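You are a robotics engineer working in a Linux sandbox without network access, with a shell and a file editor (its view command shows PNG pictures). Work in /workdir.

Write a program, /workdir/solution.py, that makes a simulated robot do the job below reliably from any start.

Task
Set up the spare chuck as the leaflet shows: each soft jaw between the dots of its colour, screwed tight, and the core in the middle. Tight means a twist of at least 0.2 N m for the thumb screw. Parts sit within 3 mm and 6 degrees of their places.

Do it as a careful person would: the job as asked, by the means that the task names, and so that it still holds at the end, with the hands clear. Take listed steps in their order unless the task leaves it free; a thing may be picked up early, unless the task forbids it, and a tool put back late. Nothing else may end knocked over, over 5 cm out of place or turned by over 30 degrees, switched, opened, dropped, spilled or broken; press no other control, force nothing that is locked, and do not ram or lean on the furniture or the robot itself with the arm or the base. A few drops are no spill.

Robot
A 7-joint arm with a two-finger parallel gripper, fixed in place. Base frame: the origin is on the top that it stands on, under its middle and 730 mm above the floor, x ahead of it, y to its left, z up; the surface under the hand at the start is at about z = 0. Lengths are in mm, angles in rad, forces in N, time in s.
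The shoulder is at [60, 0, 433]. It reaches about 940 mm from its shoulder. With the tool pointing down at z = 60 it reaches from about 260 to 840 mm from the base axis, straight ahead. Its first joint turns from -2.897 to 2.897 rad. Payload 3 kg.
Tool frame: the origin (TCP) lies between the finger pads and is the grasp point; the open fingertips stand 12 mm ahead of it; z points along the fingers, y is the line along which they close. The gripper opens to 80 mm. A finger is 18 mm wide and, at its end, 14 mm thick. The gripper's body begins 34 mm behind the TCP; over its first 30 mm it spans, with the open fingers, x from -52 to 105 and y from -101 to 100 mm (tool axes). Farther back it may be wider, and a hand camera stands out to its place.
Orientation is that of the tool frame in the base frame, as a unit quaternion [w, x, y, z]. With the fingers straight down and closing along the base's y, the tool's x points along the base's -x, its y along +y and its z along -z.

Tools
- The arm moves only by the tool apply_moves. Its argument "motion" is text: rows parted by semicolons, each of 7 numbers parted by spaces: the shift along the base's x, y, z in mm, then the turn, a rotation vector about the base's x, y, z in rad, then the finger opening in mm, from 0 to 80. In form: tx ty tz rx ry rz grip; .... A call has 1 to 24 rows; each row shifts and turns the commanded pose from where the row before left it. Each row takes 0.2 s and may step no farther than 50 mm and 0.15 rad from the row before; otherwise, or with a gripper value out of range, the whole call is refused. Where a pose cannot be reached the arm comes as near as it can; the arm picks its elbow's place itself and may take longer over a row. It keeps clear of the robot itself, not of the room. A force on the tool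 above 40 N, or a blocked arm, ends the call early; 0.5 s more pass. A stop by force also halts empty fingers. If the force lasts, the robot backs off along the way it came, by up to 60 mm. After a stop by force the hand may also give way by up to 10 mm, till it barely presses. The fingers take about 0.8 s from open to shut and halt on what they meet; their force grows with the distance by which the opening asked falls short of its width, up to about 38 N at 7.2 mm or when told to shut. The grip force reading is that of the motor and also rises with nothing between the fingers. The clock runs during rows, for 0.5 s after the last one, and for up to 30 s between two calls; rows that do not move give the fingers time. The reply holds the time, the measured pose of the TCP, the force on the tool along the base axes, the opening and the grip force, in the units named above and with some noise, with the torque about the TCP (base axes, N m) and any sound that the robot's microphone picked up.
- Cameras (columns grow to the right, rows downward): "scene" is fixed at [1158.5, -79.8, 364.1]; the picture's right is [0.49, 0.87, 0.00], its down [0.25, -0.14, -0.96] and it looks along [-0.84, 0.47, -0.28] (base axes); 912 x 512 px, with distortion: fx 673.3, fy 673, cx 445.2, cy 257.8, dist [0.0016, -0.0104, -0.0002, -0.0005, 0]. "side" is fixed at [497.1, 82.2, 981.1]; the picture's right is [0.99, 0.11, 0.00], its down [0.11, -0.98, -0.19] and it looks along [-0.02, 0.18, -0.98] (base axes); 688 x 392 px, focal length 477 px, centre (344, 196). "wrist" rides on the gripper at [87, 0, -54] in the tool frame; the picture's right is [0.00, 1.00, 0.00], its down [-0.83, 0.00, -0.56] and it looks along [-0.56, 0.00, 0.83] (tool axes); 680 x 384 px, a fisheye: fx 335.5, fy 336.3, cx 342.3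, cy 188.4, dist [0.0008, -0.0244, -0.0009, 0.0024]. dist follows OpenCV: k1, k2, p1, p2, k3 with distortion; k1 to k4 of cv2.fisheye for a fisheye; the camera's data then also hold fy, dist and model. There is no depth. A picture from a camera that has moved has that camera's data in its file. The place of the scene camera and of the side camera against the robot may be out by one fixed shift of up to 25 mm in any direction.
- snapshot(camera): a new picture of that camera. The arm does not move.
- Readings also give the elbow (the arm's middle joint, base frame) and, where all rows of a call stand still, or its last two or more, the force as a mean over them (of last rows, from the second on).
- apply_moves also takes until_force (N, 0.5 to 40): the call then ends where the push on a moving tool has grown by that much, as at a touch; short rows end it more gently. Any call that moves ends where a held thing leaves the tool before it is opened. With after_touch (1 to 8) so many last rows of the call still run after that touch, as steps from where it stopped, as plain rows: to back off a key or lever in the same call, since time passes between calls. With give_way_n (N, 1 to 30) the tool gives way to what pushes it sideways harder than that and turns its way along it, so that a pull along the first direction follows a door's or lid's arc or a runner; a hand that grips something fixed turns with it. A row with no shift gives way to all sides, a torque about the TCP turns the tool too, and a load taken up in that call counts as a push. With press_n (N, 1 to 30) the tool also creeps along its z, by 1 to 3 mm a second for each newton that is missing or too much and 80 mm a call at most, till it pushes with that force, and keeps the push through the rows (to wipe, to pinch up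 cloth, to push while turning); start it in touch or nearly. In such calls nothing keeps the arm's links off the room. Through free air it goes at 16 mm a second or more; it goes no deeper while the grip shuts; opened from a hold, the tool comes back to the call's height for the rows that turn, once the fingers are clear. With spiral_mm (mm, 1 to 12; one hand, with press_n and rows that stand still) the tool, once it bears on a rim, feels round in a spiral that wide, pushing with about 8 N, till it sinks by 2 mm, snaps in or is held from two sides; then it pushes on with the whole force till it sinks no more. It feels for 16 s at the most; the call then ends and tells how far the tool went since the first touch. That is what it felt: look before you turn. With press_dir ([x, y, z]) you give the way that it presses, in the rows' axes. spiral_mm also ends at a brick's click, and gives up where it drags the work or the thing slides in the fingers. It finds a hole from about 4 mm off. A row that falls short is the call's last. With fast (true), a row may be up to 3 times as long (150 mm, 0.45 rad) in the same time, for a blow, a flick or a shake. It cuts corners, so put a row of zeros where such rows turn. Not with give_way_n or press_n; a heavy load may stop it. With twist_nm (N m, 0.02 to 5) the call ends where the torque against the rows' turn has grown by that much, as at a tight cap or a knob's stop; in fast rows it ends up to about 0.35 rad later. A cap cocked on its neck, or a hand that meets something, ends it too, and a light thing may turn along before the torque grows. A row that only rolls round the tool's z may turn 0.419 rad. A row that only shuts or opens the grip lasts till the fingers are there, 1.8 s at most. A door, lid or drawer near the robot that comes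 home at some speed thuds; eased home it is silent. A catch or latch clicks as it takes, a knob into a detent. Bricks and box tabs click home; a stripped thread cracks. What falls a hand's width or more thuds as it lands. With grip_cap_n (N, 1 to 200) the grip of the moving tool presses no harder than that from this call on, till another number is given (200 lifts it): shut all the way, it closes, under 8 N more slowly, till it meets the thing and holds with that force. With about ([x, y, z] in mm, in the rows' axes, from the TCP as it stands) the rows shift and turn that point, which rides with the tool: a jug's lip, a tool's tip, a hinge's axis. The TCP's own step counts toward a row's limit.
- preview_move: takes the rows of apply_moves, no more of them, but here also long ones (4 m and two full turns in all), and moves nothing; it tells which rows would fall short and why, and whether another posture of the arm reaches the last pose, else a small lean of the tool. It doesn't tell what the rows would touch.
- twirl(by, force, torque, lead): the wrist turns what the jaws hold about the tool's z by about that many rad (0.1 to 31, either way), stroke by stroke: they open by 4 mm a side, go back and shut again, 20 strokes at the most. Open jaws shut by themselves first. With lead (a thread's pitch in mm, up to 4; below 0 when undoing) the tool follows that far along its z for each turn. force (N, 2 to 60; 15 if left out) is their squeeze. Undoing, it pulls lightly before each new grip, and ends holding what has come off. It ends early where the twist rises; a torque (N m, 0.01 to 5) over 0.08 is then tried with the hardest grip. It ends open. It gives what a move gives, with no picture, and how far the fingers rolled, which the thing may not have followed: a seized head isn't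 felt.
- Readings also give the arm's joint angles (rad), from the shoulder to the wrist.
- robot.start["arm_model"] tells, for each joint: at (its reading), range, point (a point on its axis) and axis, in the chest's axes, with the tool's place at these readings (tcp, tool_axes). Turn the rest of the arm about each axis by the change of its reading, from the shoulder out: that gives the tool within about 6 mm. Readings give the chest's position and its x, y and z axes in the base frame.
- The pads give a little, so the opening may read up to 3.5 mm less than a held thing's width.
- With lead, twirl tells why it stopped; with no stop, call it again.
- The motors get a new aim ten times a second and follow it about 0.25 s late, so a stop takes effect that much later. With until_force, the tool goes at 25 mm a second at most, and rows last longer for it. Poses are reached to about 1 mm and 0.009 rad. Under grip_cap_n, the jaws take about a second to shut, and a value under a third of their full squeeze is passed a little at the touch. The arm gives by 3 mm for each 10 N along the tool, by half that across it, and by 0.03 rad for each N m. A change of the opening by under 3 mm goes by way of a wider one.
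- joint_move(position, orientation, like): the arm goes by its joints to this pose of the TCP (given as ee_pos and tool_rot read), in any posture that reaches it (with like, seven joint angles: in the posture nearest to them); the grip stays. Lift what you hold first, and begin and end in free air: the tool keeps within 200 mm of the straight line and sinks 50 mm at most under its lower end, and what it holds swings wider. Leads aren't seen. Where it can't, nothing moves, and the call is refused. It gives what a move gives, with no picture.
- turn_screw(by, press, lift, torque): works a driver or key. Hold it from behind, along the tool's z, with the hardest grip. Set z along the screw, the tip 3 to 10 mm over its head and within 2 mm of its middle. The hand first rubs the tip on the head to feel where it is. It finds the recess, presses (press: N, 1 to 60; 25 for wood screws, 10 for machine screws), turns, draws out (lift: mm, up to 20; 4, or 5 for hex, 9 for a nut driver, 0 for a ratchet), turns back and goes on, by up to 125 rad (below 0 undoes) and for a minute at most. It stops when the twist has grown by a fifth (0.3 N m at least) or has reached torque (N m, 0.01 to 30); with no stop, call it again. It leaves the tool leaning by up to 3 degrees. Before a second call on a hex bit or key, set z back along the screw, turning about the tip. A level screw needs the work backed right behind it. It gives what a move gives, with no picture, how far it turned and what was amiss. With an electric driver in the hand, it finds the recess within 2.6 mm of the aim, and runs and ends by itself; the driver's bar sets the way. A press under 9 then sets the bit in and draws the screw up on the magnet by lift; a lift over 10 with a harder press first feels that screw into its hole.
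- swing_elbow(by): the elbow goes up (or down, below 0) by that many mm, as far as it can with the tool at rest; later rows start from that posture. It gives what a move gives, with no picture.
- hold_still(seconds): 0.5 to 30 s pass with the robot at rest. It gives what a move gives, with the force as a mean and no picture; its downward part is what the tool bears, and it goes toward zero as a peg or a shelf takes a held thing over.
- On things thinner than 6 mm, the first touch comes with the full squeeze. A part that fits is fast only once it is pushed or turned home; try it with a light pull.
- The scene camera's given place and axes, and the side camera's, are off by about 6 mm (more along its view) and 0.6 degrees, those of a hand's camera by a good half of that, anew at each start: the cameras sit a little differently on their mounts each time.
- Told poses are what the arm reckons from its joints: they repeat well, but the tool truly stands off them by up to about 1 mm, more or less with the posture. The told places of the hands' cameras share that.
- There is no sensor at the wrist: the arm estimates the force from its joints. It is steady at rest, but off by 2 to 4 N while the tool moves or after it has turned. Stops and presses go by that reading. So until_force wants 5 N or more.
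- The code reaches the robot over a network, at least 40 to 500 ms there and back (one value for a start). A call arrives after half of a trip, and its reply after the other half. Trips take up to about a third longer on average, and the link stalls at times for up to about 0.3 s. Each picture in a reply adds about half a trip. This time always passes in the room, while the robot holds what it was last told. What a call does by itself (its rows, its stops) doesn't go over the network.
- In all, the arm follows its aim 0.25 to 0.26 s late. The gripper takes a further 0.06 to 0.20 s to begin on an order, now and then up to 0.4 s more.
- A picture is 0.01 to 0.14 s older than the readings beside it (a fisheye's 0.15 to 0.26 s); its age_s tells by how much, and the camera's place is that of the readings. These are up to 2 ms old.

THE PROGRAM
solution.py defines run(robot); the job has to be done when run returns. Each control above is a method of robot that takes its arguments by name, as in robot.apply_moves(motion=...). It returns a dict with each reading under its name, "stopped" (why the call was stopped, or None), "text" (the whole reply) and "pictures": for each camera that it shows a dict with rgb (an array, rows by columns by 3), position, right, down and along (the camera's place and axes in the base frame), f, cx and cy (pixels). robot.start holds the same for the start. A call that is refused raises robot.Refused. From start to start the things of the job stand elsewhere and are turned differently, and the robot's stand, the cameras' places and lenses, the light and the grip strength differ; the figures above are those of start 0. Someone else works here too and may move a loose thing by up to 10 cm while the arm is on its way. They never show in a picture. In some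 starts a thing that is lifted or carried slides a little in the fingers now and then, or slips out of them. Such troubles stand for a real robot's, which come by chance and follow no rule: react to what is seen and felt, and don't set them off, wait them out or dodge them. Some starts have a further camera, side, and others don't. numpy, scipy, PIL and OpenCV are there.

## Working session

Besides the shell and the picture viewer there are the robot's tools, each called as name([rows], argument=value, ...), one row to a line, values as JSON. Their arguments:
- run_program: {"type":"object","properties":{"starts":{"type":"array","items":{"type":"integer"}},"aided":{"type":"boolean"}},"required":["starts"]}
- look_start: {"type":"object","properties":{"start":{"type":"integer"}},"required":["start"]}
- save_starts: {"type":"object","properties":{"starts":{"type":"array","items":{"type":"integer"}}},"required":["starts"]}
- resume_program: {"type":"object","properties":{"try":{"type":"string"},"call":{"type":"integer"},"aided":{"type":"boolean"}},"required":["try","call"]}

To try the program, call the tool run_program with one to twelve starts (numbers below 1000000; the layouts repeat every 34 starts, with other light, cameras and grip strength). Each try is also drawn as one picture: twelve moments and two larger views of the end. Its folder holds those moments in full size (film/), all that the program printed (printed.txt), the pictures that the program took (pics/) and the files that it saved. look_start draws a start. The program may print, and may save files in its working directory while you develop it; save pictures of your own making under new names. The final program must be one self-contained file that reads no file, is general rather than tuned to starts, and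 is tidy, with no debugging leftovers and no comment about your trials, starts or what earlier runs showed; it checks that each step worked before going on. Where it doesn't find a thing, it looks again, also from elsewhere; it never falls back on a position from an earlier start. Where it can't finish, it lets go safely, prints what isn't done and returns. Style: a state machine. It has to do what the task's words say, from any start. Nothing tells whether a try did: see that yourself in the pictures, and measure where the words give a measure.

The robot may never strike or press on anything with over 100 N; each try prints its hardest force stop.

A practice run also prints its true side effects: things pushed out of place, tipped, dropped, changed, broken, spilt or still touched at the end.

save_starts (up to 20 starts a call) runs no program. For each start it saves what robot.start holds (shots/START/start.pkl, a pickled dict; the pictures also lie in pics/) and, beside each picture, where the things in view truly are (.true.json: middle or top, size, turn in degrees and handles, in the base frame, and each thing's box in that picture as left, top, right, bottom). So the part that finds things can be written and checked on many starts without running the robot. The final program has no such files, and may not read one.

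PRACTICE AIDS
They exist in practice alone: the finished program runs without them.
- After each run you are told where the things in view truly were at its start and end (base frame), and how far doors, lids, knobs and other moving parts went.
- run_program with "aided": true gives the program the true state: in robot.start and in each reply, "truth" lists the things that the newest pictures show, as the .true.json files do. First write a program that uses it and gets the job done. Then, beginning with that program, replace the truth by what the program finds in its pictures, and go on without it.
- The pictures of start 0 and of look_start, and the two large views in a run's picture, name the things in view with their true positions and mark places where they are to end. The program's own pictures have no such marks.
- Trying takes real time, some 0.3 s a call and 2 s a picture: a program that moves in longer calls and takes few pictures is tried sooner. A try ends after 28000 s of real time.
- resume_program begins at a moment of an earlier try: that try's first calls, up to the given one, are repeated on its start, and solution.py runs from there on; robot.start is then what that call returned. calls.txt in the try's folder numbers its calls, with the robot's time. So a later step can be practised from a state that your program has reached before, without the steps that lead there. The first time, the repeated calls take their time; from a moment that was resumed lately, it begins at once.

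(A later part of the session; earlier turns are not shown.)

```bash
cd /workdir && cat src/j_job.py
```

```text
# ---------------------------------------------------------------------------------------------
# The job
# ---------------------------------------------------------------------------------------------

SEARCH_AZIMUTHS = (0.3, -0.7, 1.2, -1.6, 2.1)
# Views of the chuck that calibrate the camera: turn from the chuck's azimuth, slant, distance, aim to the side.
CALIBRATION_VIEWS = ((0, 0.2, 280, 0), (-1.4, 0.6, 170, 70), (0, 0.6, 150, 0), (1.4, 0, 170, -90), (2.6, 0.4, 200, 90))
SURVEY_TARGETS = grid((-330, -110, 110, 330), (-90, 110), [20])
SEARCH_CELLS = grid(np.arange(-540, 541, 40), np.arange(-320, 321, 40), [22])
THREAD_PITCH, THREAD_TRAVEL, TIGHTENING_TORQUE = 1.25, 7.0, 0.3
MOST_SETBACKS, MOST_SEARCH_VIEWS, MOST_PICKS = 30, 30, 40


class State(Enum):
    FIND_CHUCK = auto()
    SURVEY = auto()
    CHOOSE = auto()
    SEARCH = auto()
    APPROACH = auto()
    PICK = auto()
    INSERT = auto()
    SET_DOWN = auto()
    CHECK_SEAT = auto()
    TIGHTEN = auto()
    RECOVER = auto()
    TAKE_STOCK = auto()
    FINAL_CHECK = auto()
    PARK = auto()
    DONE = auto()


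class Job:
    """The state machine: each state is the method of the same name and returns the next state."""

    def __init__(self, robot):
        self.arm, self.scene, self.calibration = Arm(robot), Scene(), Calibration()
        self.planner = TransferPlanner(self.arm, self.scene)
        self.transfer = None
        self.held = None            # the part in the hand, in the tool's frame
        self.trail = []             # where a missing part was last
        self.fresh = []             # parts seen from close by since the last pick
        self.tight = []             # seats whose screws are tight
        self.setbacks = self.picks = 0

    def run(self):
        state = State.FIND_CHUCK
        while state is not State.DONE:
            try:
                state = getattr(self, state.name.lower())()
            except Setback as setback:
                print(f"{state.name.lower()}: {setback}")
                self.setbacks += 1
                state = (State.DONE if state is State.PARK
                         else State.RECOVER if self.setbacks < MOST_SETBACKS else State.PARK)
        undone = [seat.name + (" (not tight)" if seat.filled else "") for seat in self.scene.seats if not self.is_done(seat)]
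        print("Not done: " + ", ".join(undone) if undone else "The chuck is set up.")

    # ----- What the states share -----

    def is_done(self, seat):
        return seat.filled and (seat.kind is not SCREW or seat in self.tight)

    def open_seats(self, kind):
        return [seat for seat in self.scene.seats if seat.kind is kind and not seat.filled]

    def current_step(self):
        return next((step for step in self.scene.steps if not all(map(self.is_done, step))), [])

    def riders(self):
        """Points that ride with the tool."""
        points = hand_points(self.arm.width)
        return points if self.held is None else np.r_[points, self.held.skin(8)]

    def travel(self, goal):
        for posture in self.planner.route(goal, self.riders()):
            self.arm.swing(posture)

    def snap(self):
        self.arm.call("hold_still", seconds=0.5)
        data = self.arm.robot.snapshot(camera="wrist")["pictures"]["wrist"]
        return Picture(data, self.calibration, hand_in_view(self.arm.tool, self.arm.width))

    def look(self, target, distance, **wishes):
        """A list with one picture of a target, or an empty one if the camera can't get to see it."""
        for posture in islice(self.planner.viewpoints(target, distance, self.riders(), **wishes), 4):
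            if self.planner.has_route(posture, self.riders()):
                self.travel(posture)
                return [self.snap()]
        return []

    def look_round(self, target, distance, count, **wishes):
        """Pictures of a target from different sides."""
        pictures = []
        for _ in range(count):
            pictures += self.look(target, distance, slant=0.45, avoid=[picture.eye for picture in pictures], **wishes)
        return pictures

    def views(self, pictures, body):
        """Pictures as views of a body, with all else that may hide it."""
        others = [other for other in self.scene.obstacles(body) if not isinstance(other, Part)
                  or np.linalg.norm(other.position - body.position) > 9]
        if self.held is not None and body is self.scene.chuck:
            others.append(replace(self.held, pose=self.arm.tool @ self.held.pose))
        return [View(picture, others, None if body is self.scene.chuck else body.position) for picture in pictures]

    def see_chuck(self, pictures):
        """Correct the chuck's pose from pictures of it."""
        views = self.views(pictures, self.scene.chuck)
        chuck = fit_edges(self.scene.chuck, views, on_the_level(2, 0.02), (6, 3, 2))
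        if share_met(chuck, views) < 0.4:
            raise Setback("the chuck is not seen where it was")
        self.scene.chuck = chuck

    def see_seated(self, seat, pictures, raised=0.0):
        """The part in a seat as the pictures show it, or None if they don't show it there."""
        expected = self.scene.fitted(seat)
        expected.pose = shifted(expected.pose, raised * Z)
        views = self.views(pictures, expected)
        part = fit_edges(expected, views, np.diag([1, 1, 0.7, 0.01, 0.01, 0.03]))
        sighting = appraise(part, views)
        in_place = (np.linalg.norm(part.position - expected.position) < 2.7
                    and np.linalg.norm(turn_between(expected.pose, part.pose)) < 0.1)
        return sighting if in_place and sighting.quality > 0.45 else None

    def screw_height(self, seat, pictures):
        """How far a screw stands above its tight position, or None if it is not in its hole."""
        sightings = [self.see_seated(seat, pictures, raised) for raised in np.linspace(0, THREAD_TRAVEL, 4)]
        best = max(filter(None, sightings), key=lambda sighting: sighting.support, default=None)
        return best and best.part.position[2] - self.scene.fitted(seat).position[2]

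    def is_filled(self, seat, pictures):
        return (self.screw_height if seat.kind is SCREW else self.see_seated)(seat, pictures) is not None

    def view_seat(self, seat, side=0.0):
        """A slanting picture of a seat from outside the chuck, or from that far round."""
        place = self.scene.fitted(seat)
        heading = np.arctan2(place.pose[1, 0], place.pose[0, 0]) + np.pi + side
        top = place.position * (1, 1, 0) + Z * (place.skin()[:, 2].max() + 8)
        return self.look(top, 150, slant=0.6, heading=heading)

    def note(self, sightings):
        """Enter sightings among the loose parts, in place of what they overlap or make too many."""
        for sighting in sorted(sightings, key=lambda sighting: sighting.quality):
            part = sighting.part
            others = [other for other in self.scene.loose if other.distance(part.position) > 5]
            alike = [other for other in others if other.kind is part.kind]
            spare = alike[:max(len(alike) + 1 - len(self.open_seats(part.kind)), 0)]
            self.scene.loose = [other for other in others if other not in spare] + [part]

    def wanted_kinds(self):
        return [kind for kind in KINDS if self.open_seats(kind)]

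    def inspect(self, point):
        """Look closely round a point and enter the parts there; they are returned."""
        pictures = self.look_round(point, 190, 2)
        sightings = find_parts(pictures, self.wanted_kinds(), self.scene, ALL_FLOORS, near=(point, 130))
        self.note(sightings)
        self.fresh += [sighting.part for sighting in sightings]
        return [sighting.part for sighting in sightings]

    def check_grip(self):
        if not -4 < self.arm.width - self.transfer.grasp.width < 2:
            raise Setback(f"the fingers are {self.arm.width:.0f} mm apart, not on the {self.transfer.part.kind.name}")

    def see_in_hand(self, picture):
        """Correct the pose of the part in the hand from a picture of it."""
        tool = self.arm.tool
        part = replace(self.held, pose=tool @ self.held.pose)
        freedom = np.array([[*0.8 * tool[:3, 0], 0, 0, 0], [*0.3 * tool[:3, 1], 0, 0, 0], [*1.5 * Z, 0, 0, 0],
                            [0, 0, 0, *0.04 * tool[:3, 1]]])
        part = fit_edges(part, [View(picture)], freedom, (8, 4, 2.5))
        self.held = replace(part, pose=np.linalg.inv(tool) @ part.pose)

    def let_go(self):
        """Open the fingers a little and draw them back."""
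        self.arm.set_opening(self.transfer.grasp.width + RELEASE)
        self.held = None
        self.arm.slide(drawn_back(self.arm.tool, 20), pace=8)
        self.arm.slide(drawn_back(self.arm.tool, 45))

    # ----- The states -----

    def find_chuck(self):
        for azimuth in SEARCH_AZIMUTHS:
            heading = turn(Z, azimuth)
            tool = pose(heading @ (370, 0, 450) + (60, 0, 0), tool_rotation(azimuth, 0.3))
            self.travel(self.arm.kinematics.solve(tool[None])[0][0])
            frame, score = find_dots(self.snap(), heading @ (450, 0, 0), 600)
            if score > 4:
                break
        else:
            raise Setback("the chuck is not in sight")
        self.scene.chuck, self.scene.board = Body(CHUCK, frame), Body(BOARD, frame)
        azimuth, pictures, chucks = np.arctan2(frame[1, 3], frame[0, 3]), [], []
        for swing, slant, distance, side in CALIBRATION_VIEWS:
            target = self.scene.chuck.position + turn(Z, azimuth + swing) @ (0, side, 63)
            for picture in self.look(target, distance, slant=slant, heading=azimuth + swing):
                frame, score = find_dots(picture, self.scene.chuck.position, 130)
                if score > 3.5:
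                    self.scene.chuck, self.scene.board = Body(CHUCK, frame), Body(BOARD, frame)
                    pictures.append(picture)
                    chucks.append(self.scene.chuck)
        if len(pictures) < 3:
            raise Setback("too few pictures show the chuck")
        chuck = calibrate(pictures, chucks, self.calibration)
        if share_met(chuck, [View(picture) for picture in pictures]) < 0.55:
            raise Setback("the pictures of the chuck disagree")
        self.scene.chuck, self.scene.board = chuck, Body(BOARD, chuck.pose)
        self.calibration.done = True
        return State.SURVEY

    def survey(self):
        targets, pictures = list(outward(self.scene.board.pose, SURVEY_TARGETS)), []
        while targets:
            nearest = np.argmin(np.linalg.norm(np.array(targets) - self.arm.position, axis=1))
            pictures += self.look(targets.pop(nearest), 290)
        self.scene.loose = []
        self.note(find_parts(pictures, self.wanted_kinds(), self.scene, least=0.55))
        return State.CHOOSE

    def choose(self):
        """Plan the next transfer of the step in hand; parts that lie go first, as few seats suit them."""
        step = self.current_step()
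        if not step:
            return State.FINAL_CHECK
        if any(seat.filled and not self.is_done(seat) for seat in step):
            return State.TIGHTEN
        if self.picks >= MOST_PICKS:
            return State.PARK
        parts = [part for part in self.scene.loose if any(seat.kind is part.kind and not seat.filled for seat in step)]
        parts.sort(key=lambda part: (part not in self.fresh, abs(part.pose[2, 2]) > 0.9))
        for part in parts:
            self.transfer = self.planner.to_seat(part, self.open_seats(part.kind)) or self.planner.to_board(part)
            if self.transfer and self.planner.has_route(self.transfer.approach, self.riders()):
                return State.APPROACH
        for part in parts:
            print(f"choose: no way to take the {part.kind.name} as it was seen")
            self.trail = [part.position]
            self.scene.loose.remove(part)
        self.setbacks += 3 * bool(parts)
        return State.SEARCH if self.setbacks < MOST_SETBACKS else State.PARK

    def search(self):
        """Look for a part of the step in hand: where one was last, then wherever has been seen least."""
        scene, kinds = self.scene, [seat.kind for seat in self.current_step() if not seat.filled]
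        cells = outward(scene.board.pose, SEARCH_CELLS)
        cells[:, 2] += 70 * (scene.chuck.distance(cells) < 5)
        cells = cells[scene.clearance(cells[:, None]) > 4]
        seen = 0.006 * np.maximum(SHEET.distance(inward(scene.board.pose, cells * (1, 1, 0))), 0)
        if self.trail:
            seen += np.min([np.linalg.norm((cells - point)[:, :2], axis=1) for point in self.trail], 0) / 400
        eyes, self.trail = [], []
        for _ in range(MOST_SEARCH_VIEWS):
            cell = seen.argmin()
            seen += 0.5 * (np.linalg.norm(cells - cells[cell], axis=1) < 50)
            for picture in self.look(cells[cell], 240, avoid=eyes):
                eyes.append(picture.eye)
                shown = View(picture, scene.obstacles()).shows(cells)
                seen += shown * ramp(np.linalg.norm(cells - picture.eye, axis=1), 340, 240)
                clues = find_parts([picture], self.wanted_kinds(), scene, ALL_FLOORS, least=0.42, known=scene.loose)
                for clue in sorted(clues, key=lambda clue: -clue.quality):
                    if clue.part.kind in kinds and any(part.kind in kinds for part in self.inspect(clue.part.position)):
                        return State.CHOOSE
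        print(f"search: no {kinds[0].name} is to be found")
        return State.PARK

    def approach(self):
        """Go in front of the part and take a last look at it and at what is round it."""
        transfer, arm = self.transfer, self.arm
        arm.set_opening(transfer.grasp.opening)
        self.travel(transfer.approach)
        picture, part = self.snap(), transfer.part
        views = self.views([picture], part)
        hidden = len(views[0].outline(part).points) < 0.6 * len(View(picture).outline(part).points)
        if not (hidden and part in self.fresh):
            seen = fit_edges(part, views, on_the_level(3, 0.1), (8, 4, 2.5, 2))
            if hidden or appraise(seen, views).quality < 0.55:
                print(f"approach: the {part.kind.name} is not seen where it was")
                self.scene.loose.remove(part)
                self.trail, self.setbacks = [part.position], self.setbacks + 1
                return State.SEARCH if self.setbacks < MOST_SETBACKS else State.PARK
            transfer.grasp.tool = seen.pose @ np.linalg.inv(part.pose) @ transfer.grasp.tool
            part.pose = seen.pose
        sightings = find_parts([picture], self.wanted_kinds(), self.scene, near=(part.position, 130), least=0.62,
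                               known=self.scene.loose)
        self.note(sightings)
        path = np.array(self.planner.pick_path(transfer.grasp.tool, transfer.lift))
        postures = arm.kinematics.solve(path, np.tile(arm.angles, (len(path), 1)))[0]
        if self.planner.room_along(path, postures, transfer.grasp.opening, part) < 0.5:
            self.fresh.append(part)
            self.setbacks += 1
            return State.CHOOSE
        return State.PICK

    def pick(self):
        transfer, arm = self.transfer, self.arm
        tool = transfer.grasp.tool
        self.picks, self.fresh, self.trail = self.picks + 1, [], [transfer.part.position]
        self.scene.loose.remove(transfer.part)
        arm.settle(drawn_back(tool, 32))
        arm.slide(tool, pace=5, until_force=8)
        if arm.stopped and np.linalg.norm(arm.position - tool[:3, 3]) > 2.5:
            raise Setback(f"the hand met something on its way to the {transfer.part.kind.name}")
        held = transfer.grasp.held.copy()
        held[[0, 2], 3] = inward(arm.tool, transfer.part.position)[[0, 2]]
        arm.set_opening(0)
        self.check_grip()
        self.held = replace(transfer.part, pose=held)
        for goal in (shifted(tool, transfer.lift * Z), drawn_back(shifted(tool, transfer.lift * Z), 50)):
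            arm.slide(goal, pace=12)
            if arm.stopped:
                raise Setback(f"lifting was stopped: {arm.stopped}")
        self.check_grip()
        return State.INSERT if transfer.goal.seat else State.SET_DOWN

    def insert(self):
        transfer, arm = self.transfer, self.arm
        goal, entry = transfer.goal, transfer.part.kind.entry
        place = np.linalg.inv(self.scene.chuck.pose) @ shifted(goal.pose, -goal.rise * Z)
        self.travel(transfer.hover)
        for _ in range(3):
            picture = self.snap()
            self.check_grip()
            self.see_in_hand(picture)
            self.see_chuck([picture])
            home = self.scene.chuck.pose @ place @ np.linalg.inv(self.held.pose)
            arm.slide(shifted(home, (entry + 9) * Z), pace=5, until_force=10)
            arm.settle(shifted(home, (entry + 4) * Z))
            arm.slide(shifted(home, (goal.rise or -2) * Z), pace=5, until_force=6)
            if arm.position[2] - home[2, 3] > goal.rise + 2:
                arm.rows(np.zeros(6), 5, press_n=8, press_dir=[0, 0, -1], spiral_mm=3.5)
            self.check_grip()
            if arm.position[2] - home[2, 3] < min(goal.rise + 3, entry - 3):
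                self.let_go()
                return State.CHECK_SEAT
            print(f"insert: the {goal.seat.name} does not go in")
            arm.slide(shifted(home, (entry + HOVER) * Z), pace=10)
        raise Setback(f"the {goal.seat.name} did not go in")

    def set_down(self):
        transfer, arm = self.transfer, self.arm
        self.travel(transfer.hover)
        picture = self.snap()
        self.check_grip()
        self.see_in_hand(picture)
        tool = transfer.goal.pose @ np.linalg.inv(self.held.pose)
        arm.slide(shifted(tool, 15 * Z), pace=12)
        arm.slide(shifted(tool, -2 * Z), pace=3, until_force=5)
        self.let_go()
        self.trail = [transfer.goal.pose[:3, 3]]
        return State.SEARCH

    def check_seat(self):
        seat = self.transfer.goal.seat
        for side in (0, 1.6):
            pictures = self.view_seat(seat, side)
            seat.filled = True
            self.see_chuck(pictures)
            seat.filled = self.is_filled(seat, pictures)
            if seat.filled:
                print(f"{seat.name}: in place")
                self.trail = []
                return State.CHOOSE
        self.trail = [self.scene.fitted(seat).position]
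        raise Setback(f"the {seat.name} is not seen in its place")

    def tighten(self):
        arm = self.arm
        seat = next(seat for seat in self.current_step() if seat.filled and not self.is_done(seat))
        arm.set_opening(38)
        head = self.scene.fitted(seat).position + (24 + THREAD_TRAVEL) * Z
        tools = pose(head, tool_rotation(np.arange(24) * np.pi / 12, 0))
        choice = self.planner.cheapest([[tool, drawn_back(tool, 60)] for tool in tools], np.zeros(24), 38, None)
        if choice is None:
            raise Setback(f"the {seat.name} is out of reach")
        self.travel(choice[2])
        above, felt = drawn_back(tools[choice[1]], 60), False
        for _ in range(7):
            pictures = [self.snap()]
            self.see_chuck(pictures)
            height = self.screw_height(seat, pictures)
            if height is None:
                raise Setback(f"the {seat.name} is not seen in its hole")
            if felt and height < 2:
                print(f"{seat.name}: tight")
                self.tight.append(seat)
                return State.CHOOSE
            tool = pose(self.scene.fitted(seat).position + (24 + max(height, 2.5)) * Z, above[:3, :3])
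            arm.settle(shifted(tool, 20 * Z))
            arm.slide(tool, pace=5, until_force=8)
            if arm.stopped:
                raise Setback(f"the hand met something on its way to the {seat.name}")
            arm.call("twirl", by=18, force=15, torque=TIGHTENING_TORQUE, lead=THREAD_PITCH)
            felt = "torque asked" in (arm.stopped or "")
            arm.set_opening(38)
            arm.slide(shifted(arm.tool, 20 * Z), pace=10)
            arm.slide(above)
        raise Setback(f"the {seat.name} does not get tight")

    def recover(self):
        """Get the hand free, and put down what it still holds."""
        arm = self.arm
        holding = self.held is not None and -4 < arm.width - self.transfer.grasp.width < 2
        if holding:
            arm.slide(shifted(arm.tool, 30 * Z), pace=8, until_force=15)
            transfer = self.planner.put_back(self.transfer)
            if transfer:
                self.transfer = transfer
                return State.SET_DOWN
        if self.held is not None:
            self.trail, self.held = list(np.linspace(self.trail[0], arm.position, 5)), None
        arm.set_opening(max(arm.width + RELEASE, 30))
        if self.scene.clearance(outward(arm.tool, self.riders())) < 25:
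            arm.slide(drawn_back(arm.tool, 60), pace=10)
        return State.TAKE_STOCK if self.calibration.done else State.FIND_CHUCK

    def take_stock(self):
        """Find the chuck anew and see which seats of the steps so far are filled."""
        scene = self.scene
        for picture in self.look(scene.chuck.position + 80 * Z, 280):
            frame, score = find_dots(picture, scene.chuck.position, 150)
            if score > 3.5:
                scene.chuck = Body(CHUCK, frame)
        pictures = self.look_round(scene.chuck.position + 110 * Z, 150, 2)
        self.see_chuck(pictures)
        for seat in self.current_step():
            seat.filled = self.is_filled(seat, pictures)
        return State.SEARCH if self.trail and not all(seat.filled for seat in self.current_step()) else State.CHOOSE

    def final_check(self):
        pictures = self.look_round(self.scene.chuck.position + 130 * Z, 140, 3)
        self.see_chuck(pictures)
        for seat in self.scene.seats:
            if seat.kind not in (STOP, TENON):
                seat.filled = self.is_filled(seat, pictures)
        return State.CHOOSE if self.current_step() else State.PARK

    def park(self):
        arm = self.arm
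        arm.set_opening(max(arm.width + RELEASE, 40))
        arm.slide(drawn_back(arm.tool, 50), pace=10)
        arm.slide(shifted(arm.tool, max(260 - arm.position[2], 0) * Z))
        return State.DONE


def run(robot):
    Job(robot).run()
```

```bash
cd /workdir && cat src/c_arm.py src/d_scene.py src/e_pictures.py
```

```text
# ---------------------------------------------------------------------------------------------
# The arm and its hand
# ---------------------------------------------------------------------------------------------

CAMERA_PLACE = np.array([86.6, 0.0, -53.2])
CAMERA_SLANT = np.radians(34.2)
PAD_CORNERS = np.array([[-9, 0, 12], [9, 0, 12], [9, 0, -8], [-9, 0, -8]], float)
LINK_RADIUS = 62
PALM = Box((-32, 32), (-102, 102), (-105, -34))
HAND_BODY = Shape(PALM, Box((-52, -32), (-17, 17), (-80, -37)), Box((32, 108), (-22, 22), (-82, -39)),
                  Barrel((-250, -105), 48))


@lru_cache(maxsize=None)
def fingers(opening):
    """The fingers in the tool frame, for an opening in whole mm."""
    sections = ((9, (0, 14.5), (-8, 12)), (10, (5, 23), (-18, -6)), (11, (10, 32), (-34, -16)))
    return Shape(*[Box((-x, x), side * (opening / 2 + np.array(y)), z) for side in (-1, 1) for x, y, z in sections])


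def hand_points(opening, fine=False):
    front = HAND_BODY.surface(7)[HAND_BODY.surface(7)[:, 2] > -50] if fine else np.zeros((0, 3))
    return np.concatenate([fingers(round(opening)).surface(4 if fine else 9), HAND_BODY.surface(24), front])


def hand_in_view(tool, opening):
    return [Body(fingers(round(opening)), tool), Body(Shape(PALM), tool)]


def tool_rotation(heading, pitch):
    """Fingers down and the camera facing along the heading; a pitch above 0 raises the camera."""
    return turn(Z, heading) @ np.diag([-1.0, 1.0, -1.0]) @ turn(Y, pitch)


def tilt_of(tool):
    return np.arccos(np.clip(-tool[..., 2, 2], -1, 1))


class Kinematics:
    """Forward and inverse kinematics for many postures at a time."""

    def __init__(self, start):
        model, chest = start["arm_model"], np.array(start["chest position"])
        self.zero = np.array(model["at"])
        self.low, self.high = np.array(model["range"]).T
        self.points, self.axes = chest + model["point"], unit(np.array(model["axis"]))
        self.tool = pose(chest + model["tcp"], Rotation.from_matrix(np.transpose(model["tool_axes"])).as_matrix())
        self.shoulder = self.points[0]

    def forward(self, angles):
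        """The tool's poses, and a point and the direction of each joint's axis."""
        turns = turn(self.axes, angles - self.zero)
        steps = pose(self.points - (turns @ self.points[:, :, None])[..., 0], turns)
        chain = [steps[:, 0]]
        for joint in range(1, 7):
            chain.append(chain[-1] @ steps[:, joint])
        chain = np.stack(chain, 1)
        points = (chain[..., :3, :3] @ self.points[:, :, None])[..., 0] + chain[..., :3, 3]
        return chain[:, -1] @ self.tool, points, (chain[..., :3, :3] @ self.axes[:, :, None])[..., 0]

    def seed(self, tools):
        wrist = tools[:, :3, 3] - 200 * tools[:, :3, 2] - self.shoulder
        azimuth, reach = np.arctan2(wrist[:, 1], wrist[:, 0]), np.hypot(wrist[:, 0], wrist[:, 1])
        roll = azimuth - np.arctan2(-tools[:, 0, 1], tools[:, 1, 1])
        middle = (self.low[6] + self.high[6]) / 2
        zero = np.zeros(len(tools))
        return np.c_[azimuth, np.interp(reach, (250, 750), (-0.1, 1.0)), zero,
                     np.interp(reach, (250, 750), (2.8, 1.2)), zero, zero + 0.8,
                     (roll - middle + np.pi) % (2 * np.pi) - np.pi + middle]

    def solve(self, tools, seeds=None):
        """Postures with the elbow up and the joints off their stops, and whether each reaches its pose."""
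        angles = np.clip(self.seed(tools) if seeds is None else seeds, self.low, self.high)
        for remaining in range(30, -1, -1):
            reached, points, axes = self.forward(angles)
            error = np.c_[(tools[:, :3, 3] - reached[:, :3, 3]) / 300, turn_between(reached, tools)]
            if not remaining:
                return angles, np.linalg.norm(error, axis=1) < 0.004
            columns = np.concatenate([np.cross(axes, reached[:, None, :3, 3] - points) / 300, axes], 2)
            jacobian = np.swapaxes(columns, 1, 2)
            wish = np.maximum(self.low + 0.3 - angles, 0) - np.maximum(angles - self.high + 0.3, 0)
            wish -= angles * (0, 0, 0.4, 0, 0.03, 0, 0)
            wish *= remaining > 4
            rest = error[..., None] - jacobian @ wish[..., None]
            step = wish + (columns @ np.linalg.solve(jacobian @ columns + 0.002 * np.eye(6), rest))[..., 0]
            step /= np.maximum(np.abs(step).max(1, keepdims=True) / 0.4, 1)
            angles = np.clip(angles + step, self.low, self.high)

    def slack(self, angles):
        """How far postures are from a joint's stop and from the fully stretched arm."""
        stops = np.minimum(angles - self.low, self.high - angles).min(-1)
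        return np.minimum(stops, angles[..., 3] - 0.55)

    def links(self, angles):
        """Centres of balls of LINK_RADIUS that cover the forearm and the wrist."""
        points = self.forward(angles)[1]
        share = np.linspace(0, 1, 5)[:, None]
        return points[:, None, 3] * (1 - share) + points[:, None, 5] * share


# ---------------------------------------------------------------------------------------------
# What is known of the bench
# ---------------------------------------------------------------------------------------------

FAR = 45.0              # clearances are not worked out beyond this
TALLEST_LOOSE = 62.0    # no loose part stands higher above the table


class Scene:
    def __init__(self):
        self.table, self.stand = Body(TABLE, pose()), Body(STAND, pose())
        self.board = self.chuck = None
        self.loose = []
        self.steps = leaflet_steps()

    @property
    def seats(self):
        return [seat for step in self.steps for seat in step]

    @property
    def leaflet(self):
        return Body(LEAFLET_AND_WALL, self.board.pose)

    def fitted(self, seat):
        return Part(seat.kind.shape, self.chuck.pose @ seat.place, seat.kind)

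    def obstacles(self, without=None):
        """Everything that stands above the table."""
        bodies = [self.stand] + self.loose
        if self.chuck:
            bodies += [self.board, self.chuck, self.leaflet]
            bodies += [self.fitted(seat) for seat in self.seats if seat.filled]
        return [body for body in bodies if body is not without]

    def ground_under(self, points):
        """Height of the table or of the board's sheet."""
        local = inward(self.board.pose, points) * (1, 1, 0) + Z
        return np.where(SHEET.distance(local) < 0, BOARD_TOP, 0.0)

    def bears(self, point, height, within):
        """Whether the table, the board or the chuck has an upper face at this height under or near a point."""
        points = np.r_[circle(within, point, 8)[0], [point]] * (1, 1, 0) + height * Z
        if height <= BOARD_TOP:
            return np.any((self.ground_under(points) == height) & (self.chuck.distance(points + 20 * Z) > 0))
        bodies = [self.chuck] + [self.fitted(seat) for seat in self.seats if seat.filled]
        under, over = (np.min([body.distance(points + rise * Z) for body in bodies], 0) for rise in (-1, 1))
        return np.any((under < 0) & (over > 0))

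    def clearance(self, points, without=None, padding=0.0):
        """For each set of points (the last axis but one), how near it comes to anything."""
        nearest = points[..., 2] - padding
        for body in self.obstacles(without):
            if isinstance(body, Part) or body is self.chuck:
                size = 100 if body is self.chuck else 35
                near = np.abs(points - body.position).max(-1) < size + FAR + np.max(padding)
                gap = np.full(near.shape, np.inf)
                gap[near] = body.distance(points[near])
            else:
                gap = body.distance(points)
            nearest = np.minimum(nearest, gap - padding)
        return np.minimum(nearest.min(-1), FAR)

    def in_sight(self, eye, points, without=None):
        return ~np.any([body.hides(eye, points) for body in self.obstacles(without)], axis=0)


# ---------------------------------------------------------------------------------------------
# Pictures
# ---------------------------------------------------------------------------------------------

def sample(image, pixels):
    """Bilinear values of an image at pixels (column, row) of any shape."""
    flat = pixels.reshape(-1, 2).astype(np.float32)
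    rows = np.resize(flat, (len(flat) // 256 + 1, 256, 2))
    values = cv2.remap(image, rows, None, cv2.INTER_LINEAR, borderMode=cv2.BORDER_REPLICATE)
    return values.reshape((-1,) + image.shape[2:])[:len(flat)].reshape(pixels.shape[:-1] + image.shape[2:])


# Colours as stretches between two points of (log red / green, log blue / green), with grey at zero.
PALETTE = {"red": ((0.65, -0.03), (1.25, -0.12)), "blue": ((-0.2, 0.44), (-0.55, 0.7)),
           "yellow": ((0.1, -0.6), (0.22, -1.35)), "copper": ((0.34, -0.33), (0.6, -0.56)),
           "grey": ((0.02, -0.02), (-0.06, 0.02)), "board": ((-0.24, 0.07), (-0.29, 0.1)),
           "mat": ((-0.35, -0.19), (-0.41, -0.21)), "wood": ((0.16, -0.25), (0.2, -0.34))}


def chroma(tone):
    return tone[..., [0, 2]] - tone[..., [1]]


def ramp(value, start, end):
    return np.clip((value - start) / (end - start), 0, 1)


@dataclass
class Calibration:
    """What all pictures share: the camera's error in its own frame, and the chroma that grey has."""
    mount: np.ndarray = field(default_factory=pose)
    grey: np.ndarray = field(default_factory=lambda: np.zeros(2, np.float32))
    done: bool = False


@dataclass
class Outline:
    """A body's visible edge points and their tangents in its own frame; their pixels and normals in a picture."""
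    points: np.ndarray
    tangents: np.ndarray
    pixels: np.ndarray
    normals: np.ndarray


class Picture:
    """A picture of the wrist camera."""

    def __init__(self, data, calibration, hand):
        axes = Rotation.from_matrix(np.c_[data["right"], data["down"], data["along"]]).as_matrix()
        self.told, self.calibration, self.hand = pose(data["position"], axes), calibration, hand
        self.focal, self.middle = np.array([data["f"], data["fy"]]), np.array([data["cx"], data["cy"]])
        self.lens = np.r_[np.asarray(data["dist"])[::-1], 1]
        self.rgb = data["rgb"].astype(np.float32)
        self.size = np.array(self.rgb.shape[1::-1])
        smooth, level = (cv2.GaussianBlur(self.rgb, (0, 0), blur) + 12 for blur in (0.9, 5))
        self.tone = np.log(smooth)
        dx, dy = (cv2.Sobel(smooth, -1, *order, scale=1 / 8) / level for order in ((1, 0), (0, 1)))
        self.tensor = np.dstack([(dx * dx).mean(2), (dx * dy).mean(2), (dy * dy).mean(2)])

    @cached_property
    def colours(self):
        """For each colour of the parts, how likely each pixel is to have it."""
        tint = cv2.GaussianBlur(chroma(self.tone), (0, 0), 0.8) - self.calibration.grey
        gaps = []
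        for start, end in np.float32(list(PALETTE.values())):
            share = np.clip((tint - start) @ (end - start) / np.sum((end - start) ** 2), 0, 1)
            gaps.append(np.sum((tint - start - share[..., None] * (end - start)) ** 2, -1))
        odds = np.exp((np.min(gaps, 0) - gaps) / 0.012)
        colours = dict(zip(PALETTE, odds / odds.sum(0)))
        light = self.tone.mean(2)
        around = cv2.medianBlur(np.uint8(40 * light[::4, ::4]), 31)
        light = light - cv2.resize(around.astype(np.float32) / 40, tuple(self.size))
        colours["steel"] = colours["grey"] * ramp(light, -0.55, -0.15)
        colours["black"] = colours["grey"] * ramp(light, 0.25, -0.15)
        return colours

    @property
    def camera(self):
        return self.told @ self.calibration.mount

    @property
    def eye(self):
        return self.camera[:3, 3]

    def project(self, points):
        local = inward(self.camera, points)
        radius = np.maximum(np.hypot(local[..., 0], local[..., 1]), 1e-9)
        angle = np.arctan2(radius, local[..., 2])
        scale = angle * np.polyval(self.lens, angle ** 2) / radius
        return self.middle + self.focal * local[..., :2] * scale[..., None]

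    def frames(self, points):
        """Which points fall on the lit part of the picture."""
        pixels = self.project(points)
        return (np.all((pixels > 4) & (pixels < self.size - 5), -1)
                & (np.linalg.norm((pixels - self.middle) / self.focal, axis=-1) < 0.98))

    def scale_at(self, point):
        """mm to a pixel."""
        return np.linalg.norm(point - self.eye) / self.focal[0]

    def contrast(self, pixels, normals):
        """By how much the picture changes more across an edge than along it."""
        xx, xy, yy = np.moveaxis(sample(self.tensor, pixels), -1, 0)
        across = xx * normals[..., 0] ** 2 + 2 * xy * normals[..., 0] * normals[..., 1] + yy * normals[..., 1] ** 2
        return np.sqrt(np.maximum(across, 0)) - np.sqrt(np.maximum(xx + yy - across, 0))


class View:
    """A picture, with the bodies that may stand between the camera and the things round a point."""

    def __init__(self, picture, obstacles=(), point=None):
        self.picture, self.blockers = picture, picture.hand + list(obstacles)
        if point is not None:
            cloud = point + grid(*[np.linspace(-32, 32, 7)] * 2, (-20, 20))
            self.blockers = [body for body in self.blockers if body.hides(picture.eye, cloud).any()]

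    def shows(self, points):
        shown = self.picture.frames(points)
        for body in self.blockers:
            shown = shown & ~body.hides(self.picture.eye, points)
        return shown

    def outline(self, body):
        picture = self.picture
        points, tangents = body.shape.edges(inward(body.pose, picture.eye), 4 * picture.scale_at(body.position))
        shown = self.shows(outward(body.pose, points))
        if body.shape is TENON.shape:       # its sides mirror what is around it
            shown &= points @ body.pose[2, :3] > 5.5
        points, tangents = points[shown], tangents[shown]
        pixels, ahead = picture.project(outward(body.pose, np.stack([points, points + 0.1 * tangents])))
        return Outline(points, tangents, pixels, unit(ahead - pixels)[:, ::-1] * (1, -1))


@dataclass
class Matches:
    """Edge points of a body, and where a picture shows each of them."""
    picture: Picture
    points: np.ndarray
    pixels: np.ndarray
    normals: np.ndarray
    weights: np.ndarray

    def misses(self, frame):
        return ((self.picture.project(outward(frame, self.points)) - self.pixels) * self.normals).sum(1)


def match_edges(view, body, reach):
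    """Look across each edge of a body, up to reach pixels far, for the edge in the picture."""
    picture, outline = view.picture, view.outline(body)
    points, pixels, normals = outline.points, outline.pixels, outline.normals
    steps = np.arange(-reach, reach + 0.1, 0.5)
    contrast = picture.contrast(pixels[:, None] + steps[:, None] * normals[:, None], normals[:, None])
    before, middle, after = contrast[:, :-2], contrast[:, 1:-1], contrast[:, 2:]
    merit = np.where((middle >= before) & (middle > after), middle, 0) * np.exp(-(steps[1:-1] / reach) ** 2)
    rows, best = np.arange(len(points)), merit.argmax(1)
    before, middle, after = before[rows, best], middle[rows, best], after[rows, best]
    offset = steps[best + 1] + 0.25 * np.clip((after - before) / np.maximum(2 * middle - before - after, 1e-9), -1, 1)
    weights = np.clip(merit[rows, best] / 0.05 - 0.15, 0, 1)
    return Matches(picture, points, pixels + offset[:, None] * normals, normals, weights)


def close_in(matches, frame_for, unknown, tolerance):
    """Robust Gauss-Newton steps on unknowns that are expected to lie within about 1 of zero."""
    def misses(trial):
        frame = frame_for(trial)
        return np.concatenate([match.misses(frame) for match in matches])

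    trust = np.concatenate([match.weights * min(1, 25 / (match.weights.sum() + 1)) for match in matches])
    basis = np.eye(len(unknown))
    for _ in range(3):
        miss = misses(unknown)
        slopes = np.array([misses(unknown + 1e-3 * step) - miss for step in basis]) * 1e3
        weighted = slopes * trust / (1 + (miss / tolerance) ** 2)
        unknown = unknown - np.linalg.solve(weighted @ slopes.T + basis, weighted @ miss + unknown)
    return unknown


def fit_edges(body, views, freedom, reaches=(4, 2.5, 2)):
    """Move a body till its edges lie on those in the pictures.

    The rows of freedom are the ways it may move (shift and turn), each as long as it is likely to.
    """
    start, unknown = body.pose, np.zeros(len(freedom))

    def frame_for(trial):
        return nudged(start, trial @ freedom)

    for reach in reaches:
        matches = [match_edges(view, body, reach) for view in views]
        unknown = close_in(matches, frame_for, unknown, 0.35 * reach)
        body = replace(body, pose=frame_for(unknown))
    return body


def share_met(body, views):
    """The share of a body's visible edge points that lie on an edge in the pictures."""
    matches = [match_edges(view, body, 2.5) for view in views]
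    met = np.concatenate([(match.weights > 0.15) & (np.abs(match.misses(body.pose)) < 1) for match in matches])
    return met.sum() / (len(met) + 5)


def on_the_level(shift, twist):
    return np.diag([shift, shift, 0, 0, 0, twist])[[0, 1, 5]]


# ---------------------------------------------------------------------------------------------
# Finding the chuck and calibrating the camera on it
# ---------------------------------------------------------------------------------------------

DOT_TINTS = {"red": (1, -0.5, -0.5), "yellow": (0.4, 0.4, -0.8), "blue": (-0.6, -0.4, 1)}


def find_dots(picture, around, reach):
    """The chuck's pose that best explains the coloured dots in a square of the bench, and how well (0 to 6)."""
    cell = 2.0 if reach > 200 else 1.0
    steps = np.arange(-reach, reach, cell)
    plane = (grid(steps, steps, [0]) + (*around[:2], CHUCK_FACE)).reshape(len(steps), len(steps), 3)
    tone, framed = sample(picture.tone, picture.project(plane)), picture.frames(plane)
    spot = cv2.GaussianBlur(tone, (0, 0), 2.5 / cell)
    ring = np.round(circle(11 / cell, (0, 0, 0), 8)[0][:, :2]).astype(int)
    maps, places = {}, []
    for colour, tint in DOT_TINTS.items():
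        shade = spot @ np.float32(tint)
        surround = np.sort([np.roll(shade, step, (0, 1)) for step in ring], axis=0)[-2]
        maps[colour] = np.clip(shade - surround, 0, None) * framed
        peaks = np.where(maps[colour] == cv2.dilate(maps[colour], np.ones((7, 7))), maps[colour], 0)
        for peak in plane.reshape(-1, 3)[np.argsort(-peaks.ravel())[:25]]:
            turns = turn(Z, np.arange(120) * np.pi / 60)
            places += [pose((peak - turns @ dot) * (1, 1, 0), turns) for dot in DOTS[colour]]
    places = np.concatenate(places)
    score = sum(np.tanh(sample(maps[colour], (outward(places, dots) - plane[0, 0])[..., 1::-1] / cell) / 0.25).sum(1)
                for colour, dots in DOTS.items())
    return places[score.argmax()], score.max()


def calibrate(pictures, chucks, calibration):
    """Fit the chuck's pose, and the calibration in place, to pictures with a rough chuck each."""
    views = [View(picture) for picture in pictures]
    chucks = [fit_edges(chuck, [view], on_the_level(5, 0.05)) for view, chuck in zip(views, chucks)]
    start, unknown = chucks[0].pose, np.zeros(9)

    def frame_for(trial):
        calibration.mount = nudged(pose(), trial[3:] * np.repeat([3, 0.004], 3))
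        return nudged(start, trial[:3] @ on_the_level(20, 0.1))

    for reach, tolerance in ((4, 20), (4, 2), (3, 1), (2, 0.7), (2, 0.7)):
        matches = [match_edges(view, chuck, reach) for view, chuck in zip(views, chucks)]
        unknown = close_in(matches, frame_for, unknown, tolerance)
        chucks = [Body(CHUCK, frame_for(unknown))] * len(pictures)
    face = outward(chucks[0].pose, circle(16, CHUCK_FACE * Z, 12)[0])
    tones = np.concatenate([sample(picture.tone, picture.project(face)) for picture in pictures])
    calibration.grey = np.median(chroma(tones[tones.max(1) <= np.percentile(tones.max(1), 70)]), 0)
    return chucks[0]
```

```bash
cd /workdir && cat src/f_parts.py src/g_motion.py
```

```text
# ---------------------------------------------------------------------------------------------
# Finding the parts
# ---------------------------------------------------------------------------------------------

SPOT_SIZES = {"copper": 16, "red": 13, "blue": 13, "yellow": 11, "black": 10, "steel": 6}    # large parts first
WORK_AREA = Box((-560, 560), (-340, 330), (-50, 200))     # in the board's frame
WHITE_PAPER = Shape(Box((-62, 62), (-131, -104), (0, 50)), Box((-222, 222), (198, 330), (0, 50)))
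FARTHEST_SIGHT = 450
LOW_FLOORS, ALL_FLOORS = (0, BOARD_TOP), (0, BOARD_TOP, CHUCK_FACE, MASTER_TOP, JAW_TOP)


@dataclass
class Sighting:
    part: Part
    quality: float      # how well the pictures agree with the part's edges and colour, up to 1
    support: float      # the same summed along the edges; it decides between rivals


def merits(part, view, shifts=np.zeros((1, 3))):
    """For each shift of a part and each of its edge points, how well the picture agrees."""
    picture, outline = view.picture, view.outline(part)
    if not len(outline.points):
        return np.zeros((len(shifts), 0))
    eye = inward(part.pose, picture.eye)
    side = unit(np.cross(outline.tangents, outline.points - eye)) * max(2.2 * picture.scale_at(part.position), 1.5)
    probes = outline.points + np.stack([side, -side])
    inside = part.shape.hides(eye, eye + 2 * (probes - eye))
    moves = picture.project(part.position + shifts) - picture.project(part.position)
    tint = sample(picture.colours[part.kind.colour], picture.project(outward(part.pose, probes)) + moves[:, None, None])
    edge = np.tanh(np.maximum(picture.contrast(outline.pixels + moves[:, None], outline.normals), 0) / 0.03)
    within, rim = tint.max(1) * (0.25 + 0.75 * edge), (edge + (tint * np.where(inside, 1, -1)).sum(1)) / 2
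    return np.where(inside.all(0), within, rim)


def appraise(part, views):
    points = [merits(part, view)[0] for view in views]
    lengths = [4 * view.picture.scale_at(part.position) for view in views]
    support = np.mean([(merit - 0.4).sum() * length for merit, length in zip(points, lengths)])
    points = np.concatenate(points)
    return Sighting(part, points.sum() / (len(points) + 3), support)


def spots(picture, colour, scene):
    """Points on the lines of sight to part-sized spots of a colour."""
    size, steps = SPOT_SIZES[colour], np.arange(-380, 380, 2.0)
    plane = (grid(steps, steps, [30]) + picture.eye * (1, 1, 0)).reshape(len(steps), len(steps), 3)
    likely = sample(picture.colours[colour], picture.project(plane)) * picture.frames(plane)
    likely = cv2.GaussianBlur(likely, (0, 0), size / 4)
    if colour in ("black", "steel"):
        ring = np.round(circle(size * 1.1, (0, 0, 0), 8)[0][:, :2]).astype(int)
        likely = likely - np.mean([np.roll(likely, step, (0, 1)) for step in ring], 0)
    points = plane[(likely > 0.3) & (likely == cv2.dilate(likely, np.ones((size + 1, size + 1))))]
    keep = WORK_AREA.distance(inward(scene.board.pose, points)) < 0
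    keep &= np.linalg.norm(points - picture.eye, axis=1) < FARTHEST_SIGHT
    return points[keep & View(picture, [scene.stand, scene.leaflet]).shows(points)]


def resting_parts(kind, eye, spot, floors, scene):
    """For each way of resting and each floor, the part at all its yaws on the line of sight to a spot."""
    for rest in kind.rests:
        lowest = (kind.shape.surface(4) @ rest[2]).min()
        middle = rest @ kind.showy
        upright = abs(rest[2, 2]) > 0.99
        count = 1 if upright and kind.is_round else 24 if kind.is_round else 6 if upright and kind is TENON else 12
        turns = turn(Z, np.arange(count) * np.pi / 12)
        for floor in floors:
            seen = eye + (spot - eye) * (floor - lowest + middle[2] - eye[2]) / (spot[2] - eye[2])
            if scene.bears(seen, floor, 14):
                yield floor, seen, [Part(kind.shape, pose(seen - yaw @ middle, yaw @ rest), kind) for yaw in turns]


def has_colour(view, point, colour):
    """The most that a picture shows of a colour round a point."""
    return sample(view.picture.colours[colour], view.picture.project(circle(3, point, 6)[0])).max()


def recognise(kinds, spot, picture, pictures, floors, scene, known):
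    """Sightings that explain a spot in one picture and agree with the others."""
    obstacles = [scene.stand, scene.board, scene.chuck] + known
    colour, first = kinds[0].colour, View(picture, obstacles, spot)
    views = [first] + [View(other, obstacles, spot) for other in pictures if other is not picture
                       and other.frames(spot) and np.linalg.norm(spot - other.eye) < FARTHEST_SIGHT]
    offsets = np.arange(-6, 7) * max(1.5 * picture.scale_at(spot), SPOT_SIZES[colour] / 7)
    shifts, rough = grid(offsets, offsets, [0]), []
    for kind in kinds:
        for floor, seen, parts in resting_parts(kind, picture.eye, spot, floors, scene):
            if not first.shows(seen) or np.mean([has_colour(view, seen, colour) for view in views
                                                 if view.shows(seen)]) < 0.45:
                continue
            scores = np.array([(merits(part, first, shifts) - 0.25).sum(1) for part in parts])
            best, shift = np.unravel_index(scores.argmax(), scores.shape)
            rough.append((scores.max(), floor, replace(parts[best], pose=shifted(parts[best].pose, shifts[shift]))))
    rough.sort(key=lambda entry: -entry[0])
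    sightings = []
    for score, floor, part in rough[:5]:
        if score > max(0.5 * rough[0][0], 2):
            part = fit_edges(part, views, on_the_level(4, 0.15), (5, 3, 2))
            if scene.bears(part.position, floor, 5):
                sightings += [appraise(twin, views) for twin in look_alikes(part)]
    for sighting in sightings:      # print on the label and the leaflet can pass for a tenon block
        if colour == "steel" and WHITE_PAPER.distance(inward(scene.board.pose, sighting.part.position)) < 0:
            sighting.quality -= 0.15
    return sightings


def look_alikes(part):
    """A part and, for a jaw, the poses that differ from it by the places of its holes alone."""
    turns = [np.eye(3)] + ([turn(axis, np.pi) for axis in (X, Y, Z)] if part.shape is JAW_SHAPE else [])
    return [replace(part, pose=part.pose @ pose(rotation=rotation)) for rotation in turns]


def find_parts(pictures, kinds, scene, floors=LOW_FLOORS, near=None, least=0.5, known=()):
    """Sightings of loose parts of these kinds but for those known, anywhere or within near = (point, radius)."""
    found, taken = [], list(known) + [scene.fitted(seat) for seat in scene.seats if seat.filled]
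    for colour in SPOT_SIZES:
        wanted, rivals = [kind for kind in kinds if kind.colour == colour], []
        clues = [(spot, picture) for picture in pictures if wanted for spot in spots(picture, colour, scene)]
        for spot, picture in sorted(clues, key=lambda clue: np.linalg.norm(clue[0] - clue[1].eye)):
            if near and np.linalg.norm(np.cross(near[0] - picture.eye, unit(spot - picture.eye))) > near[1]:
                continue
            sure = taken + [rival.part for rival in rivals if rival.quality > 0.62]
            if not any(part.kind.colour == colour and part.hides(picture.eye, 2 * spot - picture.eye) for part in sure):
                rivals += recognise(wanted, spot, picture, pictures, floors, scene, taken)
        for rival in sorted(rivals, key=lambda rival: -rival.support):
            inside = outward(rival.part.pose, np.array(rival.part.kind.holds))
            if rival.quality > least and all(body.distance(inside).min() > 4 and rival.part.distance(body.position) > 2
                                             for body in [scene.chuck, scene.board] + taken):
                found.append(rival)
                taken.append(rival.part)
    return found
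# ---------------------------------------------------------------------------------------------
# Moving
# ---------------------------------------------------------------------------------------------

class Setback(Exception):
    """A step did not go as planned; the job takes stock and tries again."""


class Arm:
    """The robot's controls and its last readings."""

    def __init__(self, robot):
        self.robot, self.kinematics = robot, Kinematics(robot.start)
        self.opening = 80.0     # the opening asked for; 0 while gripping
        self.note(robot.start)

    def note(self, reply):
        self.tool = pose(reply["ee_pos"], Rotation.from_quat(np.roll(reply["tool_rot"], -1)).as_matrix())
        self.angles, self.width = np.array(reply["joint angles"]), reply["width"]
        self.force, self.torque = np.array(reply["force"]), np.array(reply["torque"])
        self.stopped = reply["stopped"]
        return reply

    def call(self, control, **arguments):
        try:
            return self.note(getattr(self.robot, control)(**arguments))
        except self.robot.Refused as refusal:
            raise Setback(f"{control} was refused: {refusal}") from refusal

    @property
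    def position(self):
        return self.tool[:3, 3]

    def rows(self, step, count, **options):
        row = " ".join(f"{value:.5f}" for value in (*step, self.opening))
        return self.call("apply_moves", motion=";".join([row] * count), **options)

    def slide(self, goal, pace=40.0, **options):
        """Go straight to a pose near by, pace mm to a row."""
        step = np.r_[goal[:3, 3] - self.position, turn_between(self.tool, goal)]
        count = int(max(np.linalg.norm(step[:3]) / pace, np.linalg.norm(step[3:]) / 0.12)) + 1
        return self.rows(step / min(count, 24), min(count, 24), **options)

    def settle(self, goal):
        """Go to a pose near by and take out what the arm falls short by."""
        for _ in range(3):
            self.slide(goal, pace=20)
            if self.stopped or np.linalg.norm(goal[:3, 3] - self.position) < 0.6:
                return

    def set_opening(self, opening, **options):
        self.opening = float(np.clip(opening, 0, 80))
        return self.rows(np.zeros(6), 1, **options)

    def swing(self, angles):
        """Go to a posture by the joints, in legs that keep near the straight line."""
        tools = self.kinematics.forward(np.linspace(self.angles, angles, 5))[0]
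        places = tools[:, :3, 3]
        bulge = np.linalg.norm(places - np.linspace(places[0], places[-1], 5), axis=1).max()
        if bulge > 150 or min(places[0, 2], places[-1, 2]) - places[:, 2].min() > 35:
            self.swing((self.angles + angles) / 2)
        orientation = np.roll(Rotation.from_matrix(tools[-1, :3, :3]).as_quat(), 1)
        self.call("joint_move", position=places[-1].tolist(), orientation=orientation.tolist(), like=angles.tolist())
        if self.stopped:
            raise Setback(f"a move was stopped: {self.stopped}")


class Planner:
    """Chooses postures and routes that keep clear of the scene."""

    def __init__(self, arm, scene):
        self.arm, self.scene, self.kinematics = arm, scene, arm.kinematics

    def clearance(self, tools, angles, points, without=None):
        """Room around the arm's links and around points that ride with the tool."""
        return np.minimum(self.scene.clearance(outward(tools, points), without),
                          self.scene.clearance(self.kinematics.links(angles), without, LINK_RADIUS))

    def effort(self, start, goal):
        return np.abs(goal - start).max(-1)

    def route(self, goal, points):
        """Postures that lead to a goal, as low as the things on the bench allow."""
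        ends = np.array([self.arm.angles, goal])
        tools = self.kinematics.forward(ends)[0]
        routes = [[]]
        for height in (125, 160, 210, 280, 380):
            rise = np.maximum(height - tools[:, 2, 3], 0)
            raised, reached = self.kinematics.solve(shifted(tools, np.outer(rise, Z)), ends)
            if reached.all():
                routes += [list(raised[rise > 0])]
        upright = np.array([[azimuth, -0.1, 0, 2.2, 0, 0.9, roll] for azimuth, roll in ends[:, [0, 6]]])
        routes += [route[:1] + list(upright) + route[1:] for route in routes if len(route) != 1]
        for route in routes:
            if self.is_clear([ends[0]] + route + [goal], points):
                return route + [goal]
        raise Setback("no clear route")

    def has_route(self, goal, points):
        try:
            return bool(self.route(goal, points))
        except Setback:
            return False

    def is_clear(self, postures, points):
        """Whether a route has room; next to its ends it may have as little as they have."""
        angles = np.concatenate([np.linspace(start, end, int(self.effort(start, end) / 0.05) + 2)
                                 for start, end in zip(postures, postures[1:])])
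        tools = self.kinematics.forward(angles)[0]
        rooms = self.clearance(tools, angles, points), outward(tools, points)[..., 2].min(1) - TALLEST_LOOSE
        way = np.r_[0, np.cumsum(np.linalg.norm(np.diff(tools[:, :3, 3], axis=0), axis=1))]
        return all(np.all(room >= np.minimum(np.minimum(room[0] + 0.15 * way, room[-1] + 0.15 * (way[-1] - way)), 22) - 2)
                   for room in rooms)

    def viewpoints(self, target, distance, points, slant=0.0, heading=None, avoid=(), without=None):
        """Postures from which the camera faces a target, the best first.

        Slant is the view's angle from straight down. Places near the eyes to avoid come last.
        """
        headings, slants = grid(np.arange(24) * np.pi / 12, np.radians([0, 12, 23, 34, 45, 56])).T
        rotations = tool_rotation(headings, CAMERA_SLANT - slants)
        eyes = target - distance * rotations @ (-np.sin(CAMERA_SLANT), 0, np.cos(CAMERA_SLANT))
        tools = pose(eyes - rotations @ CAMERA_PLACE, rotations)
        angles, usable = self.kinematics.solve(tools)
        usable &= (self.kinematics.slack(angles) > 0.15) & self.scene.in_sight(target, eyes, without)
        cost = 0.3 * self.effort(self.arm.angles, angles) + 2 * np.abs(slants - slant)
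        if heading is not None:
            cost += 1 - np.cos(headings - heading)
        for eye in avoid:
            cost += 4 * np.exp(-(np.linalg.norm(eyes - eye, axis=1) / (0.5 * distance)) ** 2)
        for index in np.flatnonzero(usable)[np.argsort(cost[usable])]:
            if self.clearance(tools[[index]], angles[[index]], points)[0] > 20:
                yield angles[index]
```

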